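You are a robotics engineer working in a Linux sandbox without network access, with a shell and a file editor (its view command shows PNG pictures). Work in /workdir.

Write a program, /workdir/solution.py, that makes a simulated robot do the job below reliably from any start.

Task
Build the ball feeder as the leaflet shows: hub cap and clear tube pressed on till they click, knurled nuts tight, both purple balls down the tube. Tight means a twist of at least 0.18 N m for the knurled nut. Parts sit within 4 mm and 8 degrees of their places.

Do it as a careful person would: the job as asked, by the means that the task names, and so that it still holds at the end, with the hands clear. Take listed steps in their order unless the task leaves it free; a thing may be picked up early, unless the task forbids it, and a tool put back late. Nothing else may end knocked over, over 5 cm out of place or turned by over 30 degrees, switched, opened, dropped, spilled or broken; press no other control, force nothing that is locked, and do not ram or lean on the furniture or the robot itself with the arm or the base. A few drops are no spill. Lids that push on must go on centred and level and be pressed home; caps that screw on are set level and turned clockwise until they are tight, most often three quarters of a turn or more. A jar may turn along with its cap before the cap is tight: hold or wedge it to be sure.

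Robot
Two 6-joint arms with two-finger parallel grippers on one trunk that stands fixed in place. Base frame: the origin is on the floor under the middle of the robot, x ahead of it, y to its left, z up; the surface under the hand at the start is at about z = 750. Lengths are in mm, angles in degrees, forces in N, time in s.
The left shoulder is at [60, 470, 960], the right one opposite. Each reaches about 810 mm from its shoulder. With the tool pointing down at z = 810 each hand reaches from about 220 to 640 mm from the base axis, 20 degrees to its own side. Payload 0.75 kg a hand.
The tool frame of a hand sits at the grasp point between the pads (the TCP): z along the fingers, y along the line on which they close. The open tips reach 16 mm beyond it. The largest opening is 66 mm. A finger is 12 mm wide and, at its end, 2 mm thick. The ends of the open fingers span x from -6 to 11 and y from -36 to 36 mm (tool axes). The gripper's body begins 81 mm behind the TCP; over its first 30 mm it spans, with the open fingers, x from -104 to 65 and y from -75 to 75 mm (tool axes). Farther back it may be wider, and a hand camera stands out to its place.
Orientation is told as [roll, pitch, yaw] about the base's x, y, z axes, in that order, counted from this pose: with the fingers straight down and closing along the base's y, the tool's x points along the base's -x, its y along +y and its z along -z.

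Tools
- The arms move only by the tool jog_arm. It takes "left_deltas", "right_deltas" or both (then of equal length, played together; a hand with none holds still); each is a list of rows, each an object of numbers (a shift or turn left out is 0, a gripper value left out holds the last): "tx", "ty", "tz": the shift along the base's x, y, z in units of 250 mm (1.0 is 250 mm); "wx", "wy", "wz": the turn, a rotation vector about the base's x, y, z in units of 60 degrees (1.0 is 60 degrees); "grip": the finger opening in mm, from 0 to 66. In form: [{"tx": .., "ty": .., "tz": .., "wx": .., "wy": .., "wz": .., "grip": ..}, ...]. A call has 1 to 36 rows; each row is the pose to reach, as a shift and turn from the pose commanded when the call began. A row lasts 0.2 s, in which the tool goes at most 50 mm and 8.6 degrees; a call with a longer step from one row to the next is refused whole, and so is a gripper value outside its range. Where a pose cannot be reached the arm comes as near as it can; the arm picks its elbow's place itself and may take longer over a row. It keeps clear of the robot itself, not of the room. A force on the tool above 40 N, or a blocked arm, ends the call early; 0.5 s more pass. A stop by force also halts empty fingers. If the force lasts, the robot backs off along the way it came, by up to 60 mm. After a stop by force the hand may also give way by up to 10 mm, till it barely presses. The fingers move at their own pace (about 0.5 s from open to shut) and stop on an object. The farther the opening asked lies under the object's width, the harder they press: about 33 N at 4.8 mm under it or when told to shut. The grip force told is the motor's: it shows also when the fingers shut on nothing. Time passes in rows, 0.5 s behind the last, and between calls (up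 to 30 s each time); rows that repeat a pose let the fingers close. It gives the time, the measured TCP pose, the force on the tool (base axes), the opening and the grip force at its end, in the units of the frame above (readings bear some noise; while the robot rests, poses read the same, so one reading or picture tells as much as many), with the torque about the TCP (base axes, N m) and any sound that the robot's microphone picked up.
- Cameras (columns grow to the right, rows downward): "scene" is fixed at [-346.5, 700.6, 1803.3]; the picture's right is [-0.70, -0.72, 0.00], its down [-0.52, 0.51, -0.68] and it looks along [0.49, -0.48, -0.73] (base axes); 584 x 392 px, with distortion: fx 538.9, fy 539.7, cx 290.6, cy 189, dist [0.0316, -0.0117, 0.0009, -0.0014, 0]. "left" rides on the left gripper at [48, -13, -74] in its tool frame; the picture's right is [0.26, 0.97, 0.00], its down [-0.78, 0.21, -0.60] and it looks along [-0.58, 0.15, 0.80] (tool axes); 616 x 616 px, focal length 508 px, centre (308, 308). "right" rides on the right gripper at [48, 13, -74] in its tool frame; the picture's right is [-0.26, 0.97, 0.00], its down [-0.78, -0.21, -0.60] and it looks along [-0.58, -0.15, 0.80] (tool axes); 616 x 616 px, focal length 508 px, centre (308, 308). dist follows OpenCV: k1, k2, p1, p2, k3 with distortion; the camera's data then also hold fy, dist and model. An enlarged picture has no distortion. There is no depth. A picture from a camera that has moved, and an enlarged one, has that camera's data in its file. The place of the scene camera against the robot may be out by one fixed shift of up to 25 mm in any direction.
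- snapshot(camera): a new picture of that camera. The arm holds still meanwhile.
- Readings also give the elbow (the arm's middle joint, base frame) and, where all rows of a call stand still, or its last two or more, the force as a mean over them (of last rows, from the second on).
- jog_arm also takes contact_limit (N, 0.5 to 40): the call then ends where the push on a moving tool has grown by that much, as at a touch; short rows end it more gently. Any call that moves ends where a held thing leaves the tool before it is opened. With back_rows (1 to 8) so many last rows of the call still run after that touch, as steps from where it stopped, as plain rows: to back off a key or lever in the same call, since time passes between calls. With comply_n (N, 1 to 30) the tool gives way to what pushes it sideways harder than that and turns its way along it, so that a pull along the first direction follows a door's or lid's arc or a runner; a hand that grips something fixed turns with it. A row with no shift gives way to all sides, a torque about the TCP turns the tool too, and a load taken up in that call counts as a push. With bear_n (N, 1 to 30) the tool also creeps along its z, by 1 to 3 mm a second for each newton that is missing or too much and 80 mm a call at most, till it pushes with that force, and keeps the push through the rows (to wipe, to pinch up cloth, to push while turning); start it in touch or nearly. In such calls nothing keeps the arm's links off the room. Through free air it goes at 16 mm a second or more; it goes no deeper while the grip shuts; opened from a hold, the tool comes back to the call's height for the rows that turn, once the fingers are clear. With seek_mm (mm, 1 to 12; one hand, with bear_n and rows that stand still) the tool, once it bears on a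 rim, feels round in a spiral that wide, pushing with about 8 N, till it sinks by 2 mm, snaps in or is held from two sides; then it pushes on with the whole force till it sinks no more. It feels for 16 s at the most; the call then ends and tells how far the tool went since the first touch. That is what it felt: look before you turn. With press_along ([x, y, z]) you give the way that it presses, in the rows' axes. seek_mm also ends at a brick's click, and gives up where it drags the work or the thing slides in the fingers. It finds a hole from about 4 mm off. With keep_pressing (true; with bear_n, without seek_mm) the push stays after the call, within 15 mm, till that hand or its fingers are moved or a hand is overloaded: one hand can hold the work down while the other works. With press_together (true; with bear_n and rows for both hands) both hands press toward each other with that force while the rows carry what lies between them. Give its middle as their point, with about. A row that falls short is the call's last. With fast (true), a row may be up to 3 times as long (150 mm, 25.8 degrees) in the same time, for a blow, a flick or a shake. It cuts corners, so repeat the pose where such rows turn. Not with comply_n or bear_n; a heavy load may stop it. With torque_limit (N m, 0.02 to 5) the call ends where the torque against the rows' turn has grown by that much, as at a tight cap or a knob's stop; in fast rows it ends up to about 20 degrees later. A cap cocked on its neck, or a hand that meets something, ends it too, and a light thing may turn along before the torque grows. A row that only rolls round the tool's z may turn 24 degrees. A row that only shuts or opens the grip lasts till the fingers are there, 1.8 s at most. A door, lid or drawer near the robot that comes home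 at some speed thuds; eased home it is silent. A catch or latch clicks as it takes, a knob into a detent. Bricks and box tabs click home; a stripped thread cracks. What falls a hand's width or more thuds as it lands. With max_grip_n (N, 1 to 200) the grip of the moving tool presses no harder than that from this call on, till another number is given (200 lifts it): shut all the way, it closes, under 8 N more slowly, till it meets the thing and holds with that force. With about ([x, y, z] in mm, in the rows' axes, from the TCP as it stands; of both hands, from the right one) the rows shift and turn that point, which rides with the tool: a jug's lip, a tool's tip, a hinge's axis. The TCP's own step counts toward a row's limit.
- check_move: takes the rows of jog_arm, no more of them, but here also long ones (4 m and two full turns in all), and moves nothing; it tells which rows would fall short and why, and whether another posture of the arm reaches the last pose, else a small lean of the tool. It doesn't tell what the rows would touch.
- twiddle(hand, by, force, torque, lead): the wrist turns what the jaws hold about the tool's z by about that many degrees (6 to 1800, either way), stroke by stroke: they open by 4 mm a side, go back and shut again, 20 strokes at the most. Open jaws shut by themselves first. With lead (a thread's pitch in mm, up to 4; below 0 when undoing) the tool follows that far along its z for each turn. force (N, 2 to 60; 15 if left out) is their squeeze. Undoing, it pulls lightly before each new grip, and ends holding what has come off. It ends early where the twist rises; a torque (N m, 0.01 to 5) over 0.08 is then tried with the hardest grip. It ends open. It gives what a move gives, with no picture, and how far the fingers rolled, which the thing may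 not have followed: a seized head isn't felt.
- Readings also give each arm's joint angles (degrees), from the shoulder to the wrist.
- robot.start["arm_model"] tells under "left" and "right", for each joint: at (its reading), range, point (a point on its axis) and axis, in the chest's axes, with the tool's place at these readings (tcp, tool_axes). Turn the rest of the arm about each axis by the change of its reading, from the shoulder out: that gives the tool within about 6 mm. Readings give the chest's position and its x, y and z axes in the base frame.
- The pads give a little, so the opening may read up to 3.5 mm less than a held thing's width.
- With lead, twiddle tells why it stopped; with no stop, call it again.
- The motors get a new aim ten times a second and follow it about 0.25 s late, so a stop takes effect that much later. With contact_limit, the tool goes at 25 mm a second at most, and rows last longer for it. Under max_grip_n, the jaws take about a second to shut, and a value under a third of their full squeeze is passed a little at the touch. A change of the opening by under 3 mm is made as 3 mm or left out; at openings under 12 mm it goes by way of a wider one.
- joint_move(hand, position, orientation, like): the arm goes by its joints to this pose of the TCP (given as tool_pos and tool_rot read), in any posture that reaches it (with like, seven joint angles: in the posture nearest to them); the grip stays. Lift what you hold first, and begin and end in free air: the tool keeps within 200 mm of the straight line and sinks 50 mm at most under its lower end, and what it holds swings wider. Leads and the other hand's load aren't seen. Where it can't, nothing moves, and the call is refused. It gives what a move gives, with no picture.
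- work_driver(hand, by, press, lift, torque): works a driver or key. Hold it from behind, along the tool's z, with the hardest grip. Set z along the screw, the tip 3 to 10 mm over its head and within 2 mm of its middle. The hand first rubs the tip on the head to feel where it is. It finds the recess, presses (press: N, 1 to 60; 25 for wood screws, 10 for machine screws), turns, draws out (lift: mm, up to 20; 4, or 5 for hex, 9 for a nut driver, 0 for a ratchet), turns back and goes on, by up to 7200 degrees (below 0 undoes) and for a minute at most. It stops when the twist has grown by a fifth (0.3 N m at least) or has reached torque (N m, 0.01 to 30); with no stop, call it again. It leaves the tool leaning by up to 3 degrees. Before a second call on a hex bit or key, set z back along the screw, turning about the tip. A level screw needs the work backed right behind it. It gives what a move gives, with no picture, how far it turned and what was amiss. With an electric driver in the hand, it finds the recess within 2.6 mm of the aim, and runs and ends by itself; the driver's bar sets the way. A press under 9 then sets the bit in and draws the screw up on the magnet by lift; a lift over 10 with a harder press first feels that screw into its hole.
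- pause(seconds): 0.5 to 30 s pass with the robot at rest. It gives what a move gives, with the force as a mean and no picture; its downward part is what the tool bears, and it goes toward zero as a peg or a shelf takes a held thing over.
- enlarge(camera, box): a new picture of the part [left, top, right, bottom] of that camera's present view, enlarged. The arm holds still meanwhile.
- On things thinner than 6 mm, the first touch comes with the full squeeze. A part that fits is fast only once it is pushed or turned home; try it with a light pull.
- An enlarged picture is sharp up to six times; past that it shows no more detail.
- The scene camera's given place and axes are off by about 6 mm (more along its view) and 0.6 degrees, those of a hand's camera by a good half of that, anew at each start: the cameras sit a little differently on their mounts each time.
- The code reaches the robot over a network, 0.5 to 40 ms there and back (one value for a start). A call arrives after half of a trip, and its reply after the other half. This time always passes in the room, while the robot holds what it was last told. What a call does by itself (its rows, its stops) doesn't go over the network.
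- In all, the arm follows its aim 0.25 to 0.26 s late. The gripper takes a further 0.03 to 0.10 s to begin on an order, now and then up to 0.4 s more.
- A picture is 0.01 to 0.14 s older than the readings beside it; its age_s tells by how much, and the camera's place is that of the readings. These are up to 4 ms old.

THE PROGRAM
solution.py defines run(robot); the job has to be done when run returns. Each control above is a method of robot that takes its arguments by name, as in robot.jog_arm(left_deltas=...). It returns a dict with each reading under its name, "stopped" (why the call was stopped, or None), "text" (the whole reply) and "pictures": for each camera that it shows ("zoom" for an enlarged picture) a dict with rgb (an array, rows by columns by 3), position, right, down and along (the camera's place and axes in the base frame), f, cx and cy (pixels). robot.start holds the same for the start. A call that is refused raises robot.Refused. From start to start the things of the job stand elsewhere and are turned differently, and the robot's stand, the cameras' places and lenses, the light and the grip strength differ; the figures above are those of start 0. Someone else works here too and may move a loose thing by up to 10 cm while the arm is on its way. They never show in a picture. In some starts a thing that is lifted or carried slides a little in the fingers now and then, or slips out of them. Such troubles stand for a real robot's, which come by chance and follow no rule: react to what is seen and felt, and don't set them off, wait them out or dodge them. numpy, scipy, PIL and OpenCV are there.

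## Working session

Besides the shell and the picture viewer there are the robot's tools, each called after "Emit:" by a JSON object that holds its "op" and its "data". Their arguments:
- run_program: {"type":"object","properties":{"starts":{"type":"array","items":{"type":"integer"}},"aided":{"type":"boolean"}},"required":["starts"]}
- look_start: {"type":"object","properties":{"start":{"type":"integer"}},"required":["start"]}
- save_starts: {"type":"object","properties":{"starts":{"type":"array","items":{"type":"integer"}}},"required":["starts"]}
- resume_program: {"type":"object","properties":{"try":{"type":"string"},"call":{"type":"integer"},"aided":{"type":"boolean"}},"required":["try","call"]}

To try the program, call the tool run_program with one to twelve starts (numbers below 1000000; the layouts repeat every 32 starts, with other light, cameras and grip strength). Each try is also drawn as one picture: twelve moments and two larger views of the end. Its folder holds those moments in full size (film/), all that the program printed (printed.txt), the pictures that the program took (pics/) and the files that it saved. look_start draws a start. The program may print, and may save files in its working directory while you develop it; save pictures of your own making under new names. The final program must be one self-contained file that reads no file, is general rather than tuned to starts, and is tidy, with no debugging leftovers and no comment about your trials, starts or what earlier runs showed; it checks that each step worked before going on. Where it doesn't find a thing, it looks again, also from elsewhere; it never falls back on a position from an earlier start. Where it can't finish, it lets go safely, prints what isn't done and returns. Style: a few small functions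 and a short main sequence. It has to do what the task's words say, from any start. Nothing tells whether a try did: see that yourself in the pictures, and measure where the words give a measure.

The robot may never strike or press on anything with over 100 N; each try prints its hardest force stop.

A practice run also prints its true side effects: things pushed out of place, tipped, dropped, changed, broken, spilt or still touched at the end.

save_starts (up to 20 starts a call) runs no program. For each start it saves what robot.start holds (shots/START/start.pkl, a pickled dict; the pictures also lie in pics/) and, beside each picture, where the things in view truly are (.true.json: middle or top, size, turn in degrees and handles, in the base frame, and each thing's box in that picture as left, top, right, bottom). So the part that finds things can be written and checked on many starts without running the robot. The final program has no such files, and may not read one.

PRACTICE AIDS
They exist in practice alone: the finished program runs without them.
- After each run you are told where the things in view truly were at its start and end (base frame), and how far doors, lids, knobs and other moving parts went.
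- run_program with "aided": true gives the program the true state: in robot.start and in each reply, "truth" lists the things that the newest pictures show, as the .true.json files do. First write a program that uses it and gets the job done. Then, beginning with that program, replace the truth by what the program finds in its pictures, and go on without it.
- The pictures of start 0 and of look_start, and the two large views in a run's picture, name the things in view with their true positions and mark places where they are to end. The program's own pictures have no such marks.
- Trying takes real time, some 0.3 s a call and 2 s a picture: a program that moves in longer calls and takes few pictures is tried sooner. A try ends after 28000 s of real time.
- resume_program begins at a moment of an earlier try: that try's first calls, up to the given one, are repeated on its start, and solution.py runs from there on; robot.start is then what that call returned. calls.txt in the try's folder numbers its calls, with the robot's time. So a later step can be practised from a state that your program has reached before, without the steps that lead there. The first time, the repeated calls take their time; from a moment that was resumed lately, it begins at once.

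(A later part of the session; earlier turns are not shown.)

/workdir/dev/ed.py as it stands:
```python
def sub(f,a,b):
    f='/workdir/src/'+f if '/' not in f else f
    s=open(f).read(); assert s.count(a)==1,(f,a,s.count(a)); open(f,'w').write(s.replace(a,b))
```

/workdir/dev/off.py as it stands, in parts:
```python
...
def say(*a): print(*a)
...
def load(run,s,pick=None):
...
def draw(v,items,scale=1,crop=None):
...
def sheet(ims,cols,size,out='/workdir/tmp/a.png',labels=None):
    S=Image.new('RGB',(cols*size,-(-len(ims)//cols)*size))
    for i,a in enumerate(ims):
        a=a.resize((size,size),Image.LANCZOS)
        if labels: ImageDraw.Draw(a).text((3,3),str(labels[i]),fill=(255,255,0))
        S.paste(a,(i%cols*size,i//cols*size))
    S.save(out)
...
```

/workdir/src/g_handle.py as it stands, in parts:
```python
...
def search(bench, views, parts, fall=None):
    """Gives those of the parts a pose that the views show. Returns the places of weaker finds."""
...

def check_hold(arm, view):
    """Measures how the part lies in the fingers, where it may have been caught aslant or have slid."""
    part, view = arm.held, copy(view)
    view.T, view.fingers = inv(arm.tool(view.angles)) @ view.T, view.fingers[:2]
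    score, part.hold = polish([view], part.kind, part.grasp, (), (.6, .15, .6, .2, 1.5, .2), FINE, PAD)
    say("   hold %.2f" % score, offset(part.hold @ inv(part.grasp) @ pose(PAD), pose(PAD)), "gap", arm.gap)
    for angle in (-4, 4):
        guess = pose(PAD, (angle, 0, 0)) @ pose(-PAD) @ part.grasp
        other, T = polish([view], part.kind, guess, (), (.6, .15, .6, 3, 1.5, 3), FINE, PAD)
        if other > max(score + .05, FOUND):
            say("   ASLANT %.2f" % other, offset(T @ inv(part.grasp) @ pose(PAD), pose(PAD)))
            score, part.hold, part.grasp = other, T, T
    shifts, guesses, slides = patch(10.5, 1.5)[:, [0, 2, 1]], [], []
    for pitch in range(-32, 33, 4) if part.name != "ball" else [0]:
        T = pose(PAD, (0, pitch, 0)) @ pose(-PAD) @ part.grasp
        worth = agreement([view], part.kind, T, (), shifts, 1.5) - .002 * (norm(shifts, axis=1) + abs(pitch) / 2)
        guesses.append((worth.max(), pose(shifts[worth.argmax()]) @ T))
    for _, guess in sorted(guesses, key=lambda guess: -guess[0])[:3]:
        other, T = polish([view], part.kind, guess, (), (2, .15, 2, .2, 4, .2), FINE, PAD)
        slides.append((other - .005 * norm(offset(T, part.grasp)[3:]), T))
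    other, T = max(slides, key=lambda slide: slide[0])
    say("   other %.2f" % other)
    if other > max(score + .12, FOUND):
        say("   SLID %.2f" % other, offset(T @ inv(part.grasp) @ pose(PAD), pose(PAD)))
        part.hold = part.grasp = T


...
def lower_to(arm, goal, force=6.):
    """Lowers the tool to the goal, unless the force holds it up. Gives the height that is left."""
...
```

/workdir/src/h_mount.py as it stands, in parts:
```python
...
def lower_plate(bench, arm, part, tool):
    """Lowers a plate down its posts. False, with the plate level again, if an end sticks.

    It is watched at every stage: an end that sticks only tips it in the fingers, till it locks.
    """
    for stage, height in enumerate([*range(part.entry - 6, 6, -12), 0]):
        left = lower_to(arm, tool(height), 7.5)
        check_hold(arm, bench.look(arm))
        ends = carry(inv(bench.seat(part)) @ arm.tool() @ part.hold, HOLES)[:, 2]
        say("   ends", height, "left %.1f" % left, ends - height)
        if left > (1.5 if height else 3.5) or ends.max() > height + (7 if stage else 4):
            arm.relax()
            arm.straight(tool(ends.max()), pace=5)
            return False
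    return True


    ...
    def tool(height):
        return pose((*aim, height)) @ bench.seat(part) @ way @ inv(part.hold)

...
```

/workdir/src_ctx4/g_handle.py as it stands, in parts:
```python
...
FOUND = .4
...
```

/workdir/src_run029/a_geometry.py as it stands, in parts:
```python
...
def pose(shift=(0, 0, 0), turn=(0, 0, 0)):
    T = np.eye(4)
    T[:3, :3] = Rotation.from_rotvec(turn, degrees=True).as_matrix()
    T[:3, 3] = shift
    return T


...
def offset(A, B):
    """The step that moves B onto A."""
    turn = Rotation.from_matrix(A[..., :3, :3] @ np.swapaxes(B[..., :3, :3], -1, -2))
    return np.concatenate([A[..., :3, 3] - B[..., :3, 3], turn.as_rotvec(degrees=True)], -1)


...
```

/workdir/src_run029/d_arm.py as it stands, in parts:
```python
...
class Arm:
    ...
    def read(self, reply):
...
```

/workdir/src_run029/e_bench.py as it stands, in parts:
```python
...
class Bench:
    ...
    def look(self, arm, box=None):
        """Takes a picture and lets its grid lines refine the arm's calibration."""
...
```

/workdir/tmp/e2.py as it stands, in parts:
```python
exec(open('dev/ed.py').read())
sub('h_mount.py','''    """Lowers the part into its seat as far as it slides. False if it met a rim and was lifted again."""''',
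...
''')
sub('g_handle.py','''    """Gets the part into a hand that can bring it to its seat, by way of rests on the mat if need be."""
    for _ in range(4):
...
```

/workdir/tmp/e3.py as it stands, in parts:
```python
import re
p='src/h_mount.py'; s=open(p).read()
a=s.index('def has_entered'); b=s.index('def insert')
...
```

```bash
cd /workdir; cat src/c_view.py; ls runs | tail -20; cat runs/031_start13/log.txt | cut -c1-200 | tail -70
```

```text
# ---------------------------------------------------------------- pictures

MAT_COLOUR = np.array([-.45, 0, -.15])
# Bounds on log(red / green), log(blue / green) and log(brightness / the mat's brightness).
COLOURS = {
    "wood": [(.04, .33, -.6, -.14, -.2, 9)],
    "red": [(.6, 9, -.5, .3, -9, 9)],
    "white": [(-.15, .12, -.14, .15, .4, 9)],
    "pale": [(-.15, .12, -.14, .15, 0, 9)],
    "yellow": [(-.05, .3, -9, -.7, -.7, 9)],
    "blue": [(-9, -.2, .25, 9, -9, 9)],
    "brass": [(-.35, .36, -9, -.6, -9, 9)],
    "purple": [(.12, 9, .35, 9, -9, 9)],
    "grey": [(-.25, .4, -.55, .3, -9, .25)],
    "haze": [(-.27, .3, -.5, .15, -.4, 9)],
    "black": [(-.25, .25, -.13, .3, -9, -.1), (-9, .1, .2, 9, -9, 9), (-.3, .36, -9, -.45, -9, 9),
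              (-.33, .25, -.3, .3, -9, -.7)],
}


def blur(image, sigma):
    return cv2.GaussianBlur(image.astype(np.float32), (0, 0), sigma)


def sample(image, uv, border=cv2.BORDER_REPLICATE):
    flat = uv.astype(np.float32).reshape(-1, uv.shape[-2], 2)
    values = cv2.remap(image, flat, None, cv2.INTER_LINEAR, borderMode=border)
    return values.reshape(uv.shape[:-1] + image.shape[2:])


class View:
    """One picture of a hand camera, the camera's pose T, and the shapes that ride in front of it."""

    def __init__(self, picture, mat_tone=None):
        self.rgb, self.f = np.asarray(picture["rgb"]), picture["f"]
        self.centre = np.array([picture["cx"], picture["cy"]]) - .5
        self.size = np.array(self.rgb.shape[1::-1])
        self.given = pose(picture["position"])
        axes = np.array([picture["right"], picture["down"], picture["along"]]).T
        self.given[:3, :3] = Rotation.from_matrix(axes).as_matrix()
        self.T, self.fingers = np.eye(4), []
        r, g, b = cv2.split(blur(self.rgb, 2) + 3)
        self.mat = (g > 1.2 * r) & (g > 1.02 * b) & (b > .85 * r) & (g > 18)
        self.tones = blur(np.sqrt(self.rgb + 8.), .7)
        self.mat_tone, self.masks = mat_tone, {}
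        if mat_tone is None or self.mat.mean() > .1:
            greens = self.rgb[self.mat] if self.mat.any() else self.rgb[0]
            self.mat_tone = np.log(np.median(greens, axis=0) + 4)

    @property
    def eye(self):
        return self.T[:3, 3]

    def project(self, points):
        c = (points - self.eye) @ self.T[:3, :3]
        return c[..., :2] / np.maximum(c[..., 2:], 1) * self.f + self.centre

    def rays(self, uv):
        return np.c_[(uv - self.centre) / self.f, np.ones(len(uv))]

    def ground(self, uv, level=0):
        d = self.rays(uv) @ self.T[:3, :3].T
        return self.eye + d * (level - self.eye[2]) / np.minimum(d[:, 2:], -.01)

    def shows(self, points, others=(), margin=-.15):
        """Which points are in the picture and not behind a finger or one of the other shapes."""
        uv = self.project(points)
        seen = ((uv > 4) & (uv < self.size - 5)).all(1)
        for shape, T in [(s, self.T @ T) for s, T in self.fingers] + list(others):
            back = inv(T)
            swell = max(margin, .8) if shape in FINGERS.values() else margin
            seen[seen] = ~shape.hides(carry(back, self.eye), carry(back, points[seen]), swell)
        return seen

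    def unhidden(self, *others):
        """For every third pixel, whether it looks past the fingers and the other shapes."""
        uv = np.stack(np.meshgrid(*[np.arange(1., n, 3) for n in self.size]), -1)
        return self.shows(carry(self.T, 999 * self.rays(uv.reshape(-1, 2))), others).reshape(uv.shape[:2])

    def mask(self, colour):
        """How well each pixel has the colour, from 0 to 255."""
        if colour not in self.masks:
            shift = (MAT_COLOUR - self.mat_tone).astype(np.float32)
            r, g, b = cv2.split(np.log(blur(self.rgb, 1) + 4) + shift)
            features = r - g, b - g, np.maximum(np.maximum(r, g), b)
            depth = np.max([np.min([np.minimum(x - low, high - x) for x, low, high in
                                    zip(features, bounds[::2], bounds[1::2])], 0)
                            for bounds in COLOURS[colour]], 0)
            self.masks[colour] = (np.clip(.5 + depth / .1, 0, 1) * 255).astype(np.uint8)
        return self.masks[colour]

    def purpleness(self, points):
        """By how much red and blue outweigh green at these points."""
        r, g, b = np.log(sample(blur(self.rgb, 1), self.project(points)) + 4).mean(0)
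        return (r + b) / 2 - g

    def contrast(self, shape, T, colour, shifts, others=(), band=2.):
        """For each shift of the shape, the sum round its silhouette of colour inside less outside."""
        points, uv, normals, silhouette, _ = self.outline(shape, T, others)
        stride = len(points) // 250 + 1
        points, uv, normals = (x[silhouette][::stride] for x in (points, uv, normals))
        mm = normals * self.f / norm(points - self.eye, axis=1)[:, None]
        back = inv(T) @ self.T
        outer = ~shape.hides(back[:3, 3], carry(back, 999 * self.rays(uv + mm)))
        if not outer.any():
            return np.zeros(len(shifts)), 0
        uv = self.project(points[outer] + shifts[:, None])
        inside, outside = (sample(self.mask(colour), uv + k * band * mm[outer]) / 255 for k in (-1, 1))
        return (inside - outside).sum(1) * stride, outer.sum() * stride

    def outline(self, shape, T, others=()):
        """Visible edge points, their pixels and normals, and which are silhouette, or that or a hole."""
        points, tangents, out, holes = shape.outline(carry(inv(T), self.eye))
        points, tangents, out = carry(T, points), tangents @ T[:3, :3].T, out @ T[:3, :3].T
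        seen = self.shows(points, others)
        points, tangents, out = points[seen], tangents[seen], out[seen]
        uv = self.project(points)
        normals = unit(self.project(points + .1 * tangents) - uv + 1e-9)[:, ::-1] * (-1, 1)
        normals[dot(self.project(points + out) - uv, normals) < 0] *= -1
        return points, uv, normals, out.any(1), out.any(1) | holes[seen]

    def find_edges(self, uv, normals, width):
        """How far along each normal the best edge lies within the width, and how strong it is."""
        steps = np.arange(-width - 1, width + 1.1, .5)
        across = uv[:, None] + steps[:, None] * normals[:, None]
        along = normals[:, None, ::-1] * (1.5, -1.5)
        profile = sum(sample(self.tones, across + k * along) for k in (-1, 0, 1)) / 3
        slope, steps = norm(profile[:, 2:] - profile[:, :-2], axis=2), steps[2:-2]
        left, mid, right = slope[:, :-2], slope[:, 1:-1], slope[:, 2:]
        peaks = mid * (mid >= right) * (mid > left)
        best = np.arange(len(uv)), np.argmax(peaks * np.exp(-(steps / width) ** 2), 1)
        bend = np.minimum(left[best] - 2 * mid[best] + right[best], -1e-6)
        return steps[best[1]] + np.clip(.25 * (left[best] - right[best]) / bend, -.5, .5), peaks[best]

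    def grid_lines(self):
        """Points on the mat's lines, their normals, and the number of the piece of line each is on."""
        zoom = min(self.f / 500, 2) ** .7
        s = 1.1 * zoom
        x = np.arange(-int(4 * s), int(4 * s) + 1, dtype=np.float32)
        g0 = np.exp(-x * x / 2 / s ** 2)
        g0 /= g0.sum()
        g1, g2 = x * g0 / s ** 2, (x * x / s ** 2 - 1) * g0 / s ** 2
        g2 -= g0 * g2.sum()
        light = np.log(self.rgb.mean(2, dtype=np.float32) + 12)
        gx, gy, xx, yy, xy = (cv2.sepFilter2D(light, -1, a, b) for a, b in
                              ((g1, g0), (g0, g1), (g2, g0), (g0, g2), (g1, g1)))
        ridge = np.maximum(np.hypot((xx - yy) / 2, xy) - (xx + yy) / 2, 1e-6)
        a, b = blur((yy - xx) * ridge, 2.5 * zoom), blur(-2 * xy * ridge, 2.5 * zoom)
        angle = np.arctan2(b, a) / 2
        shift = (gx * np.cos(angle) + gy * np.sin(angle)) / ridge
        on = (cv2.erode(self.mat.astype(np.uint8), np.ones((5, 5))) > 0) & (ridge * s * s > .02)
        on &= (np.abs(shift) < .6) & (np.hypot(a, b) > .6 * blur(ridge ** 2, 2.5 * zoom))
        on[:3] = on[-3:] = on[:, :3] = on[:, -3:] = False
        pieces = cv2.connectedComponents(on.astype(np.uint8))[1][on]
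        normals = np.c_[np.cos(angle[on]), np.sin(angle[on])]
        uv = np.argwhere(on)[:, ::-1] + normals * shift[on][:, None]
        long = np.bincount(pieces)[pieces] >= 6
        return uv[long], normals[long], pieces[long]


def line_axes(view, T, uv, normals):
    """For each line point, the axis that stays constant along it, and whether it runs with the grid."""
    planes = unit(np.cross(view.rays(uv), np.c_[normals[:, ::-1] * (-1, 1), 0 * uv[:, 0]]))
    slant = np.abs(planes @ T[:3, :3].T)[:, :2]
    return slant.argmax(1), slant.min(1) < .07


def rough_camera(view, lines):
    """The camera's pose from the grid alone, up to whole grid steps, starting some degrees off."""
    uv, normals, pieces = lines
    rays, T = view.rays(uv), view.T.copy()
    numbers, counts = np.unique(pieces, return_counts=True)
    planes = np.array([np.linalg.svd(rays[pieces == n], full_matrices=False)[2][2] for n in numbers])
    for scale in (.15, .1, .07, .05, .03, .02, .01, .01, .005):
        turned = planes @ T[:3, :3].T
        axes = np.eye(3)[np.abs(turned[:, :2]).argmin(1)]
        error, J = dot(turned, axes), np.cross(turned, axes)
        JW = J.T * np.minimum(counts, 40) ** 2 / (1 + (error / scale) ** 2) ** 2
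        T = moved(T, np.r_[0, 0, 0, -np.degrees(np.linalg.solve(JW @ J + np.eye(3), JW @ error))])
    axis, straight = line_axes(view, T, uv, normals)
    d = rays @ T[:3, :3].T
    slope = -d[np.arange(len(d)), axis] / d[:, 2]
    weight = straight * (d[:, 2] / norm(d, axis=1)) ** 2
    heights = T[2, 3] + np.arange(-60, 60, .5)
    waves = np.array([np.exp(2j * np.pi / GRID * np.outer(heights, slope[axis == k])) @ weight[axis == k]
                      for k in (0, 1)])
    best = np.abs(waves).sum(0).argmax()
    phase = -np.angle(waves[:, best]) * GRID / 2 / np.pi
    T[:3, 3] = np.r_[phase + np.round((T[:2, 3] - phase) / GRID) * GRID, heights[best]]
    return T


def fix_camera(view, lines, guess, doubt):
    """The camera's pose on the grid near the guess, with its information matrix; None if unclear."""
    uv, normals, _ = lines
    axis, straight = line_axes(view, guess, uv, normals)
    rays, axis, T = view.rays(uv[straight]), axis[straight], guess
    if len(rays) < 150:
        return None
    each, prior = np.arange(len(rays)), np.diag(np.repeat(doubt, 3) ** -2.)
    for scale in (4, 3, 2, 1.5, 1, .7, .5, .4):
        d = rays @ T[:3, :3].T
        reach = T[2, 3] / np.maximum(-d[:, 2], .05)
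        error = (T[axis, 3] + reach * d[each, axis] + GRID / 2) % GRID - GRID / 2
        slope = np.eye(3)[axis]
        slope[:, 2] = d[each, axis] / np.maximum(-d[:, 2], .05)
        pixel = reach * norm(slope, axis=1) / view.f
        miss = error / np.maximum(1, 1.5 * pixel)
        J = np.c_[slope, np.radians(np.cross(d * reach[:, None], slope))]
        JW = J.T * np.minimum(pixel, .3 / pixel) / (1 + (miss / scale) ** 2) ** 2
        T = moved(T, -np.linalg.solve(JW @ J + prior, JW @ error + prior @ offset(T, guess)))
    return (T, JW @ J) if np.mean(np.abs(miss) < .7) > .65 else None


def fit(views, shape, guess, doubt, widths=(3, 2, 1.5, 1, .7), others=(), pivot=None, riders=()):
    """Fits the shape's edges to the views. Gives the pose, and the share of its outline that was met.

    The doubts say how far it may have shifted and turned about the pivot; the widths (mm) how far
    edges are sought. Riders are further shapes, posed in its frame.
    """
    first = frame = pose(carry(guess, shape.middle) if pivot is None else pivot)
    T, prior, met = guess, np.diag(np.array(doubt, float) ** -2), np.zeros(1)
    for width in widths:
        H, b, met = prior.copy(), -prior @ offset(frame, first), [np.zeros(1)]
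        group = [(shape, T)] + [(rider, T @ U) for rider, U in riders]
        for view, k in product(views, range(len(group))):
            points, uv, normals, _, bold = view.outline(*group[k], [*others, *group[:k], *group[k + 1:]])
            if len(points) < 5:
                continue
            depth = (points - view.eye) @ view.T[:3, 2]
            pixel = np.median(depth) / view.f
            span = np.clip(round(width / pixel), 2, 24)
            error, strength = view.find_edges(uv, normals, span)
            slope = np.c_[normals, -dot(normals, uv - view.centre) / view.f] @ view.T[:3, :3].T
            slope *= view.f / depth[:, None]
            J = np.c_[slope, np.radians(np.cross(points - frame[:3, 3], slope))]
            weight = np.clip(strength / .35, 0, 1) ** 2 / (1 + (3 * error / span) ** 2) ** 2
            JW = J.T * weight * np.where(bold, 1, .5) / (1 + (.25 / pixel) ** 2)
            H, b = H + JW @ J, b + JW @ error
            met.append(((np.abs(error) < max(1, .35 / pixel)) & (strength > .15))[bold])
        frame = moved(frame, np.linalg.solve(H, b))
        T = frame @ inv(first) @ guess
    return T, np.concatenate(met).mean()

026_start17
026_start18
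026_start19
026_start20
026_start21
027_start19
028_start0
028_start1
028_start4
028_start49
028_start5
028_start8
029_start10
029_start12
029_start13
029_start15
029_start51
029_start9
030_start13
031_start13
 156    0.0 hold (np.float64(3.7763367258036964), 1191, 0) [ 2.47  0.45  0.41 -0.22  1.33  0.37]
 156    0.0    lower [ 0.  -0.   0.2] led 2.7 [ 0.3 -0.4  2.9]
 157    0.0    look [ 0.21 -0.33 -0.42  0.16  0.06  0.03]
 157    0.0    hold 0.61 [ 0.09  0.11 -0.21  0.02  0.75  0.2 ] gap 39.3
 157    0.0    other 0.59
 157    0.0    ends 42 left 0.2 [1.52 0.12]
 157    0.0    lower [-0.37  0.05 12.19] led 2.5 [ 0.3 -0.4  2.9]
 158  389.3    lower [ -1.01  -0.33 -10.1 ] led -5.6 [2.3 1.2 4.7]
 159  389.3    look [ 0.12 -0.32 -0.49  0.21  0.07  0.04]
 159  389.3    hold 0.24 [0.12 0.08 0.01 0.01 1.21 0.04] gap 39.3
 159  389.3    other 0.41
 159  389.3    ends 30 left -10.1 [ -7.79 -10.24]
 159  389.3    lower [-0.91 -0.47  1.88] led -5.5 [2.3 1.2 4.7]
 160  390.7    lower [-0.92 -0.13 -1.  ] led -4.4 [3.1 2.1 5. ]
 161  390.7    look [ 0.23 -0.47 -0.2   0.08  0.04  0.07]
 161  390.7    hold 0.31 [ 0.51  0.1   0.43  0.01  1.43 -0.  ] gap 39.3
 161  390.7    other 0.36
 161  390.7    ends 18 left -1.0 [ 0.82 -1.82]
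 161  390.7    lower [-1.05 -0.35 16.3 ] led -4.5 [3.1 2.1 5. ]
 162  392.4    lower [ 0.   -0.29  5.21] led 2.7 [-1.6 -1.9 12.5]
 163  392.4    look [-0.13 -0.4  -0.33  0.13  0.03  0.05]
 163  392.4    hold 0.09 [-0.1   0.03 -0.02  0.    0.32 -0.  ] gap 39.3
 163  392.4    other 0.49
 163  392.4    SLID 0.49 [ 0.2  -0.02 -1.64  0.1  19.71  0.09]
 163  392.4    ends 0 left 5.2 [46.35  5.68]
 167  400.1     jog_arm {} | stops so far: 1 | stopped in row 4 (right hand): the arm was blocked; the commanded pose is now the measured one
 167  400.1 Traceback (most recent call last):
  File "solution.py", line 2143, in run
    try: _run(_Spy(robot))
         ~~~~^^^^^^^^^^^^^
  File "solution.py", line 2176, in _run
    insert(b, arm, p)
    ~~~~~~^^^^^^^^^^^
  File "solution.py", line 1765, in insert
    way = hover(bench, arm, part)
  File "solution.py", line 1711, in hover
    bench.travel(arm, arm.joints(above(bench.seat(part) @ way, part.entry + 30) @ inv(part.hold)))
    ~~~~~~~~~~~~^^^^^^^^^^^^^^^^^^^^^^^^^^^^^^^^^^^^^^^^^^^^^^^^^^^^^^^^^^^^^^^^^^^^^^^^^^^^^^^^^^
  File "solution.py", line 1159, in travel
    self.arc(arm, goal, None if arm.held else grip)
    ~~~~~~~~^^^^^^^^^^^^^^^^^^^^^^^^^^^^^^^^^^^^^^^
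  File "solution.py", line 1173, in arc
    arm.follow(between([ends[0], *tops, ends[1]]), grip=grip)
    ~~~~~~~~~~^^^^^^^^^^^^^^^^^^^^^^^^^^^^^^^^^^^^^^^^^^^^^^^
  File "solution.py", line 1014, in follow
    self.send(offset(poses[first + 1:first + 37], poses[first]), **options)
    ~~~~~~~~~^^^^^^^^^^^^^^^^^^^^^^^^^^^^^^^^^^^^^^^^^^^^^^^^^^^^^^^^^^^^^^
  File "solution.py", line 986, in send
    raise (Resisted if "torque grew" in why else Trouble)("the %s arm: %s" % (self.side, why))
<run_path>.Trouble: the right arm: stopped in row 4 (right hand): the arm was blocked; the commanded pose is now the measured one

 167  400.1 cpu 1.3096902129999999
```

```bash
cd /workdir; cat > dev/t46.py <<'E'
import glob,re
n=0;rows=[]
for f in sorted(glob.glob('runs/02[0-9]_start*/log.txt')+glob.glob('runs/01[89]_start*/log.txt')):
    part=None;h=None
    for l in open(f):
        m=re.search(r'===== (\w+)',l)
        if m: part=m.group(1)
        m=re.search(r'   hold (-?[\d.]+)',l)
        if m: h=float(m.group(1))
        m=re.search(r'   other (-?[\d.]+)',l)
        if m:
            o=float(m.group(1)); n+=1; rows.append((part,h,o))
            if o>h+.08 and o<=.47: print(f,l.split()[0],part,h,o)
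print(n)
import numpy as np
for p in sorted({r[0] for r in rows}):
    a=np.array([r[1:] for r in rows if r[0]==p]); print(p,len(a),np.percentile(a[:,0],[1,5,25,50,95]).round(2),np.percentile(a[:,1]-a[:,0],[50,95,99]).round(2))
E
python3 dev/t46.py; grep -n "def agreement" -A32 src/cc_find.py; grep -n "def polish" -A16 src/cc_find.py; grep -n "shelf\|bridge" src/b_models.py; cat tmp/t45.txt
```

```text
runs/023_start14/log.txt 323 cap 0.18 0.31
runs/023_start14/log.txt 325 cap 0.1 0.26
runs/024_start14/log.txt 732 tube 0.08 0.27
runs/024_start7/log.txt 659 tube 0.07 0.33
runs/026_start20/log.txt 622 tube 0.09 0.2
runs/028_start5/log.txt 767 tube 0.0 0.17
runs/029_start10/log.txt 335 cap 0.34 0.45
runs/029_start13/log.txt 742 tube 0.24 0.37
runs/029_start9/log.txt 605 tube 0.3 0.39
915
ball 91 [0.33 0.71 0.81 0.84 0.87] [0.   0.14 0.5 ]
bridge 122 [0.46 0.51 0.66 0.7  0.79] [0.   0.08 0.15]
cap 58 [0.15 0.34 0.76 0.82 0.85] [0.   0.16 0.33]
chute 107 [0.73 0.75 0.8  0.82 0.89] [0.   0.01 0.01]
nut 143 [0.48 0.63 0.71 0.75 0.84] [-0.01  0.04  0.1 ]
servo 83 [0.31 0.49 0.57 0.64 0.81] [0.   0.13 0.26]
shelf 133 [0.35 0.49 0.62 0.68 0.81] [0.   0.07 0.25]
tube 105 [0.07 0.13 0.31 0.47 0.66] [0.   0.09 0.19]
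wheel 73 [0.35 0.47 0.64 0.72 0.81] [0.   0.17 0.32]
53:def agreement(views, kind, T, others, shifts=np.zeros((1, 3)), band=2.):
54-    """Up to 1 for each shift: how well the silhouette has the colour inside and none outside."""
55-    sums = [view.contrast(kind.shape, T, kind.colour, shifts, others, band) for view in views]
56-    return sum(total for total, _ in sums) / (sum(count for _, count in sums) + kind.shape.radius)
57-
58-
59-def polish(views, kind, T, others, doubt, widths=(3, 2, 1.5, 1, .7), pivot=None):
60-    """Fits the edges; the score is high when colours and edges all agree with the pose."""
61-    T, met = fit(views, kind.shape, T, doubt, widths, others, pivot)
62-    return np.sqrt(met * max(agreement(views, kind, T, others)[0], 0)), T
63-
64-
65-def refine(views, kind, T, others, doubt):
66-    """Polishes a pose that is nearly right, or else some millimetres off."""
67-    results = [polish(views, kind, T, others, doubt)]
68-    if results[0][0] < CLEAR:
69-        results.append(polish(views, kind, climb(views, kind, T, others), others, doubt))
70-    return max(results, key=lambda result: result[0])
71-
72-
73-def colour_votes(view, colour):
74-    mask = cv2.morphologyEx(view.mask(colour), cv2.MORPH_OPEN, np.ones((3, 3)))
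75-    return (mask[1::3, 1::3] / np.float32(127.5) - 1) * view.unhidden()
76-
77-
78-class Search:
79-    """Looks for one kind of part in some views, among other things that are known."""
80-    HEIGHTS = (0,)
81-
82-    def __init__(self, views, kind, others):
83-        self.views, self.kind, self.others = views, kind, others
84-        self.votes = {view: self.vote(view) for view in views}
85-        inward = kind.shape.middle - kind.skin
59:def polish(views, kind, T, others, doubt, widths=(3, 2, 1.5, 1, .7), pivot=None):
60-    """Fits the edges; the score is high when colours and edges all agree with the pose."""
61-    T, met = fit(views, kind.shape, T, doubt, widths, others, pivot)
62-    return np.sqrt(met * max(agreement(views, kind, T, others)[0], 0)), T
63-
64-
65-def refine(views, kind, T, others, doubt):
66-    """Polishes a pose that is nearly right, or else some millimetres off."""
67-    results = [polish(views, kind, T, others, doubt)]
68-    if results[0][0] < CLEAR:
69-        results.append(polish(views, kind, climb(views, kind, T, others), others, doubt))
70-    return max(results, key=lambda result: result[0])
71-
72-
73-def colour_votes(view, colour):
74-    mask = cv2.morphologyEx(view.mask(colour), cv2.MORPH_OPEN, np.ones((3, 3)))
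75-    return (mask[1::3, 1::3] / np.float32(127.5) - 1) * view.unhidden()
36:# What is fixed to the work board (the ball tray, the shelf's two rests) and the leaflet behind it.
123:    Kind("shelf", SHELF, "pale", spins(180),
126:    Kind("bridge", BRIDGE, "blue", spins(180),
0 [390 -40] cap [-123. -282.    7.] 0 cost inf base 40 [('bridge', 6)]
```

```bash
cd /workdir; export OMP_NUM_THREADS=1; sed -n 20,139p src/b_models.py; cat > dev/t47.py <<'E'
exec(open('/workdir/dev/off.py').read())
rec,V=load(31,13)
print([(v.rec['n'],os.path.basename(v.file)) for v in V])
K=kit()
for v in V[:4]:
    r=v.rec; T,h=r['parts'][2]; print(r['n'],r['held'],h is not None)
E
python3 dev/t47.py
```

```text
               box(-17, -11, -4, 4, 36, 37.4)])
CHUTE = Shape([Solid([(x, y, z) for x in xs for y, z in ((-33, 0), (33, 0), (-33, a), (33, b))])
               for xs, a, b in (((-13.5, -10.7), 16, 28), ((10.7, 13.5), 16, 28),
                                ((-10.7, 10.7), 5, 18.7))])
SHELF = Shape([box(-72, 72, -20, 20, 0, 5, .3)], [hole(3.6, 5, x) for x in (-62, 62)])
WHEEL = Shape([lathe([(46, 0), (46, 18)], sides=64), lathe([(9.5, 18), (9.5, 29.2), (8.7, 30)])],
              [hole(3, 30)] + [hole(10.5, 18, *c) for c in ((32, 0), (0, 32), (-32, 0), (0, -32))])
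CAP = Shape([lathe([(9, 0), (9, 12), (7, 14)])])
BRIDGE = Shape([box(-72, 72, -17, 17, 20.5, 27.5, .3),
                lathe([(16.5, 27.5), (16.5, 34.3), (15.8, 35)], sides=32)]
               + [lathe([(8, 0), (8, 20.5)], x) for x in (-62, 62)],
               [hole(13.5, 35), hole(3.55, 27.5, -62), hole(3.55, 27.5, 62)])
NUT = Shape([lathe([(13, 5), (13, 13.2), (12.2, 14)], sides=32), lathe([(5.4, 0), (5.4, 5)])],
            [hole(3.3, 14)])
TUBE = Shape([lathe([(13, 0), (13, 52)], sides=32)])
BALL = Shape([lathe([(9.5 * np.sin(a), 9.5 - 9.5 * np.cos(a)) for a in np.linspace(.1, 3.04, 11)])])
# What is fixed to the work board (the ball tray, the shelf's two rests) and the leaflet behind it.
FITTINGS = Shape([box(-130, -94, 208, 297, 0, 8, pitch=99)]
                 + [box(10, 60, y - 4, y + 4, 0, 8, pitch=99) for y in (-255, -185)]
                 + [Solid([(x, y, z) for y in (-245, 185)
                           for x, z in ((82, -7), (278, 262), (330, -7))], 99)])
# The table beyond the work board, where other people's things stand.
BACK_OF_TABLE = Shape([Solid([(x, y, z) for x, y in corners for z in (TABLE_LEVEL, 115)], 999) for corners in (
    ((125, 900), (125, 460), (245, 200), (700, 200), (700, 900)),
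    ((220, -245), (220, -440), (700, -440), (700, -245)), ((100, -440), (100, -900), (700, -900), (700, -440)))])

FINGERS_DOWN = np.diag([-1., 1, -1, 1])
PAD, TIP = np.array([3.3, 0, 12]), np.array([3.3, 0, 16.1])
FINGER_TIP = [(-1.65, 0, 16.1), (8.33, 0, 16.1), (-1.65, 1.9, 16.1), (8.33, 1.9, 16.1),
              (-17.2, 4.25, -28), (19, 4.25, -28), (-20, 21.3, -28), (17.1, 21.3, -28)]
FINGER_ROOT = FINGER_TIP[4:] + [(x, y, z) for x in (-28, 28) for y in (6, 28) for z in (-46, -74)]


def finger(side, corners):
    return Solid(np.array(corners) * (1, side, 1), 1.)


FINGERS = {side: Shape([finger(side, FINGER_TIP), finger(side, FINGER_ROOT)]) for side in (-1, 1)}
FINGER_SKIN = {side: shape.skin(3) for side, shape in FINGERS.items()}
PALM = Shape([box(*size, pitch=99) for size in (
    (-22, 30, -75, 75, -101, -74), (30, 66, -25, 25, -96, -71), (-112, -20, -25, 25, -140, -96),
    (-40, 40, -40, 40, -240, -101))])
PALM_SKIN = PALM.skin(9)
HAND_POINTS = np.vstack([PALM.corners] + [(FINGERS[1].skin(18) + (0, 33, 0)) * (1, k, 1) for k in (-1, 1)])


def hand_skin(gap):
    """Points on the gripper's fingers, in the tool frame."""
    return np.vstack([FINGER_SKIN[side] + (0, side * gap / 2, 0) for side in (-1, 1)])


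def finger_tips(gap):
    """Points on the edges of the fingers' front parts."""
    return np.vstack([FINGERS[side].solids[0].edges[::2, :3] + (0, side * gap / 2, 0) for side in (-1, 1)])


def hand_pose(yaw, tilt=0):
    """Fingers down, the camera looking toward yaw; a tilt points the fingers that way too."""
    return spin(yaw) @ pose(turn=(0, -tilt, 0)) @ FINGERS_DOWN


def spins(step):
    return np.array([spin(angle) for angle in range(0, 360, step)])


def roll(angle):
    return pose(turn=(angle, 0, 0))


class Kind:
    """One sort of part: its looks, the turns that leave it alike, its ways to lie and to be gripped.

    A grip is a point for the pads, turns of the part's y axis that give closing lines, a width and
    a cost; shallow grips cost more. It lies rolled about its x axis, and can be stood rolled so.
    """

    def __init__(self, name, shape, colour, symmetry, grips, rolls=(0,), marks=(), stands=()):
        self.name, self.shape, self.colour, self.symmetry = name, shape, colour, symmetry
        self.skin, self.round, self.marks = shape.skin(4), len(symmetry) > 4, marks
        self.postures, self.stands = [roll(a) for a in rolls], [roll(a) for a in (0, *stands)]
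        self.chances = [1] + [.93] * (len(rolls) - 1)
        grips = [(pose(point) @ line @ hand_pose(0, tilt) @ pose(-PAD), width, cost)
                 for point, lines, width, cost in grips for line in lines for tilt in range(-180, 180, 5)]
        grips = [(T, width, cost) for T, width, cost in grips
                 if shape.distance(carry(T, finger_tips(width + 3)), 1) > -.3]
        self.grips, self.widths, self.grip_costs = map(np.array, zip(*grips))


ROUND, ALONG_Y, BOTH_Y, BOTH_X = spins(10), spins(360), spins(180), spin(90) @ spins(180)
END_FOR_END = pose((0, 0, 52)) @ roll(180)
MAKESHIFT = 10  # the cost of a grip that only serves to turn a part over or to get it out of a corner
KINDS = {kind.name: kind for kind in [
    Kind("wheel", WHEEL, "yellow", spins(90),
         [((0, 0, 24), ROUND[:9], 19, 0), ((0, 0, 25.5), ROUND[:9], 19, 1)]),
    Kind("servo", SERVO, "black", spins(360),
         [((x, 0, z), BOTH_Y, 20, (z - 23) / 8) for x in (0, 8) for z in (23, 29)]
         + [((10, 0, 48), spins(90), 9, 2), ((0, 0, 12), BOTH_X, 40, MAKESHIFT)],
         (0, 90, -90), [("white", (-14, 0, 37.4)), ("brass", (10, 0, 50))]),
    Kind("chute", CHUTE, "red", spins(360),
         [((0, y, 13), BOTH_X, 27, -y / 20) for y in (0, -12)]
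         + [((x, 0, 18.5), BOTH_X, 2.8, MAKESHIFT) for x in (-12.1, 12.1)]
         + [((0, y, 11 + y / 11), roll(95) @ BOTH_Y, 22 + y / 5.5, MAKESHIFT) for y in (-18, 0, 18)],
         stands=(-90,)),
    Kind("shelf", SHELF, "pale", spins(180),
         [((x, 0, z), ALONG_Y, 40, abs(x) / 80 + .9 * (z + .5))
          for x in (-54, -20, 0, 20, 54) for z in (-.5, 2.5, 5.5, 7.3)]),
    Kind("bridge", BRIDGE, "blue", spins(180),
         [((x, 0, z), ALONG_Y, 34, abs(x) / 80 + .6 * (z - 20))
          for x in (-54, -25, 0, 25, 54) for z in (20, 25.5)]
         + [((0, 0, z), BOTH_X[:1], 33, MAKESHIFT) for z in (33, 34.5)]
         + [((x, 0, 9), BOTH_X[:1], 16, MAKESHIFT + 1) for x in (-62, 62)], stands=(90,)),
    Kind("cap", CAP, "red", ROUND,
         [((0, 0, 8), ALONG_Y, 18, 0), ((2, 0, 9), ALONG_Y, 18, 2), ((0, 0, 6), ALONG_Y, 18, MAKESHIFT)],
         (0, 40, 90, 180), stands=(90,)),
    Kind("nut", NUT, "brass", ROUND,
         [((0, 0, z), ALONG_Y, 26, .7 * abs(z - 7)) for z in (6, 7.5, 10, 13)], (0, 90, 180), stands=(90,)),
    Kind("ball", BALL, "purple", ROUND, [((0, 0, 7.5), ALONG_Y, 19, 0), ((0, 0, 9.5), ALONG_Y, 19, 2)]),
    Kind("tube", TUBE, "haze", np.r_[ROUND, END_FOR_END @ ROUND],
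         [((0, 0, z), ALONG_Y, 26, 0) for z in (30, 40)] + [((11, 0, 26), roll(90) @ ALONG_Y, 52, MAKESHIFT)],
         (90, 0), stands=(90,))]}
[(157, '214_right.png'), (159, '217_right.png'), (161, '219_right.png'), (163, '221_right.png')]
157 2 True
159 2 True
161 2 True
163 2 True
```

```bash
cd /workdir; export OMP_NUM_THREADS=1; python3 - <<'E'
exec(open('dev/ed.py').read())
sub('g_handle.py','''def check_hold(arm, view):
    """Measures how the part lies in the fingers, where it may have been caught aslant or have slid."""''','''def check_hold(arm, view, least=FOUND):
    """Measures how the part lies in the fingers, where it may have been caught aslant or have slid."""''')
sub('g_handle.py','''    if other > max(score + .12, FOUND):
        say("   SLID''','''    if other > max(score + .12, least):
        say("   SLID''')
sub('h_mount.py','''    for stage, height in enumerate([*range(part.entry - 6, 6, -12), 0]):
        left = lower_to(arm, tool(height), 7.5)
        check_hold(arm, bench.look(arm))''','''    for stage, height in enumerate([*range(part.entry - 7, 5, -10), 0]):
        left = lower_to(arm, tool(height), 7.5)
        check_hold(arm, bench.look(arm), .7 * FOUND)''')
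E
cat > dev/t47.py <<'E'
exec(open('/workdir/dev/off.py').read())
rec,V=load(31,13)
K=kit(); p=K[2]
class A: pass
a=A(); a.held=p; a.gap=39.3
g0=V[0].rec['parts'][2][1]
ims=[]
for v in V[:4]:
    r=v.rec; a.tool=lambda ang=None,r=r: r['tool']
    p.hold=p.grasp=g0
    t=time.time(); check_hold(a,v,.7*FOUND); print(r['n'],'pitch',offset(p.hold@inv(g0)@pose(PAD),pose(PAD)),time.time()-t)
    ims.append(draw(v,[(p.kind.shape,r['tool']@p.hold,(255,0,0))]))
sheet(ims,2,616)
E
python3 dev/t47.py; grep -n "entry" src/*.py | head -20
```

```text
   hold 0.61 [ 0.07  0.11 -0.19  0.02  0.69  0.2 ] gap 39.3
   other 0.61
157 pitch [ 0.07  0.11 -0.19  0.02  0.69  0.2 ] 0.08832979202270508
   hold 0.24 [0.12 0.08 0.01 0.01 1.21 0.04] gap 39.3
   other 0.41
   SLID 0.41 [-0.31 -0.15 -1.61  0.02 15.52 -0.04]
159 pitch [-0.31 -0.15 -1.61  0.02 15.52 -0.04] 0.10582327842712402
   hold 0.31 [ 0.51  0.1   0.43  0.01  1.43 -0.  ] gap 39.3
   other 0.36
161 pitch [ 0.51  0.1   0.43  0.01  1.43 -0.  ] 0.09577250480651855
   hold 0.09 [-0.1   0.03 -0.02  0.    0.32 -0.  ] gap 39.3
   other 0.49
   SLID 0.49 [ 0.2  -0.02 -1.64  0.1  19.71  0.09]
163 pitch [ 0.2  -0.02 -1.64  0.1  19.71  0.09] 0.09076786041259766
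src/e_bench.py:16:    The entry is how far above its seat the part first meets something. T is its pose if that is
src/e_bench.py:23:    def __init__(self, name, host, seat, entry):
src/e_bench.py:24:        self.name, self.kind, self.host, self.seat, self.entry = name, KINDS[name], host, seat, entry
src/f_plan.py:125:    seat = Station(bench, part, bench.seat(part), part.entry + 30)
src/g_handle.py:120:    arm.straight(above(arm.tool(), max(45, part.entry + 10)))
src/h_mount.py:24:        way = best_way(bench, arm, bench.seat(part), part.entry + 30)
src/h_mount.py:25:        bench.travel(arm, arm.joints(above(bench.seat(part) @ way, part.entry + 30) @ inv(part.hold)))
src/h_mount.py:36:    for stage, height in enumerate([*range(part.entry - 7, 5, -10), 0]):
src/h_mount.py:50:    entered = part.entry == 0 or lower_to(arm, tool(max(part.entry - 4, 0)), 7.5) <= 1.5
src/h_mount.py:62:    arm.straight(tool(part.entry + 16), pace=7)
src/h_mount.py:64:    arm.straight(tool(part.entry + 4), pace=4)
src/h_mount.py:66:    line_up(arm, tool(part.entry + 4), carry(part.hold @ inv(way), ends), .5, 8, leeway=4)
src/h_mount.py:72:    arm.straight(above(arm.tool(), 12), tool(part.entry + 26))
src/h_mount.py:112:    on_posts = np.abs(np.abs(holes) - np.abs(HOLES))[:, :2].max() < 5 and holes[:, 2].max() < part.entry - 3
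src/j_main.py:26:            arm.straight(above(tool, part.entry + 25), pace=7)
```

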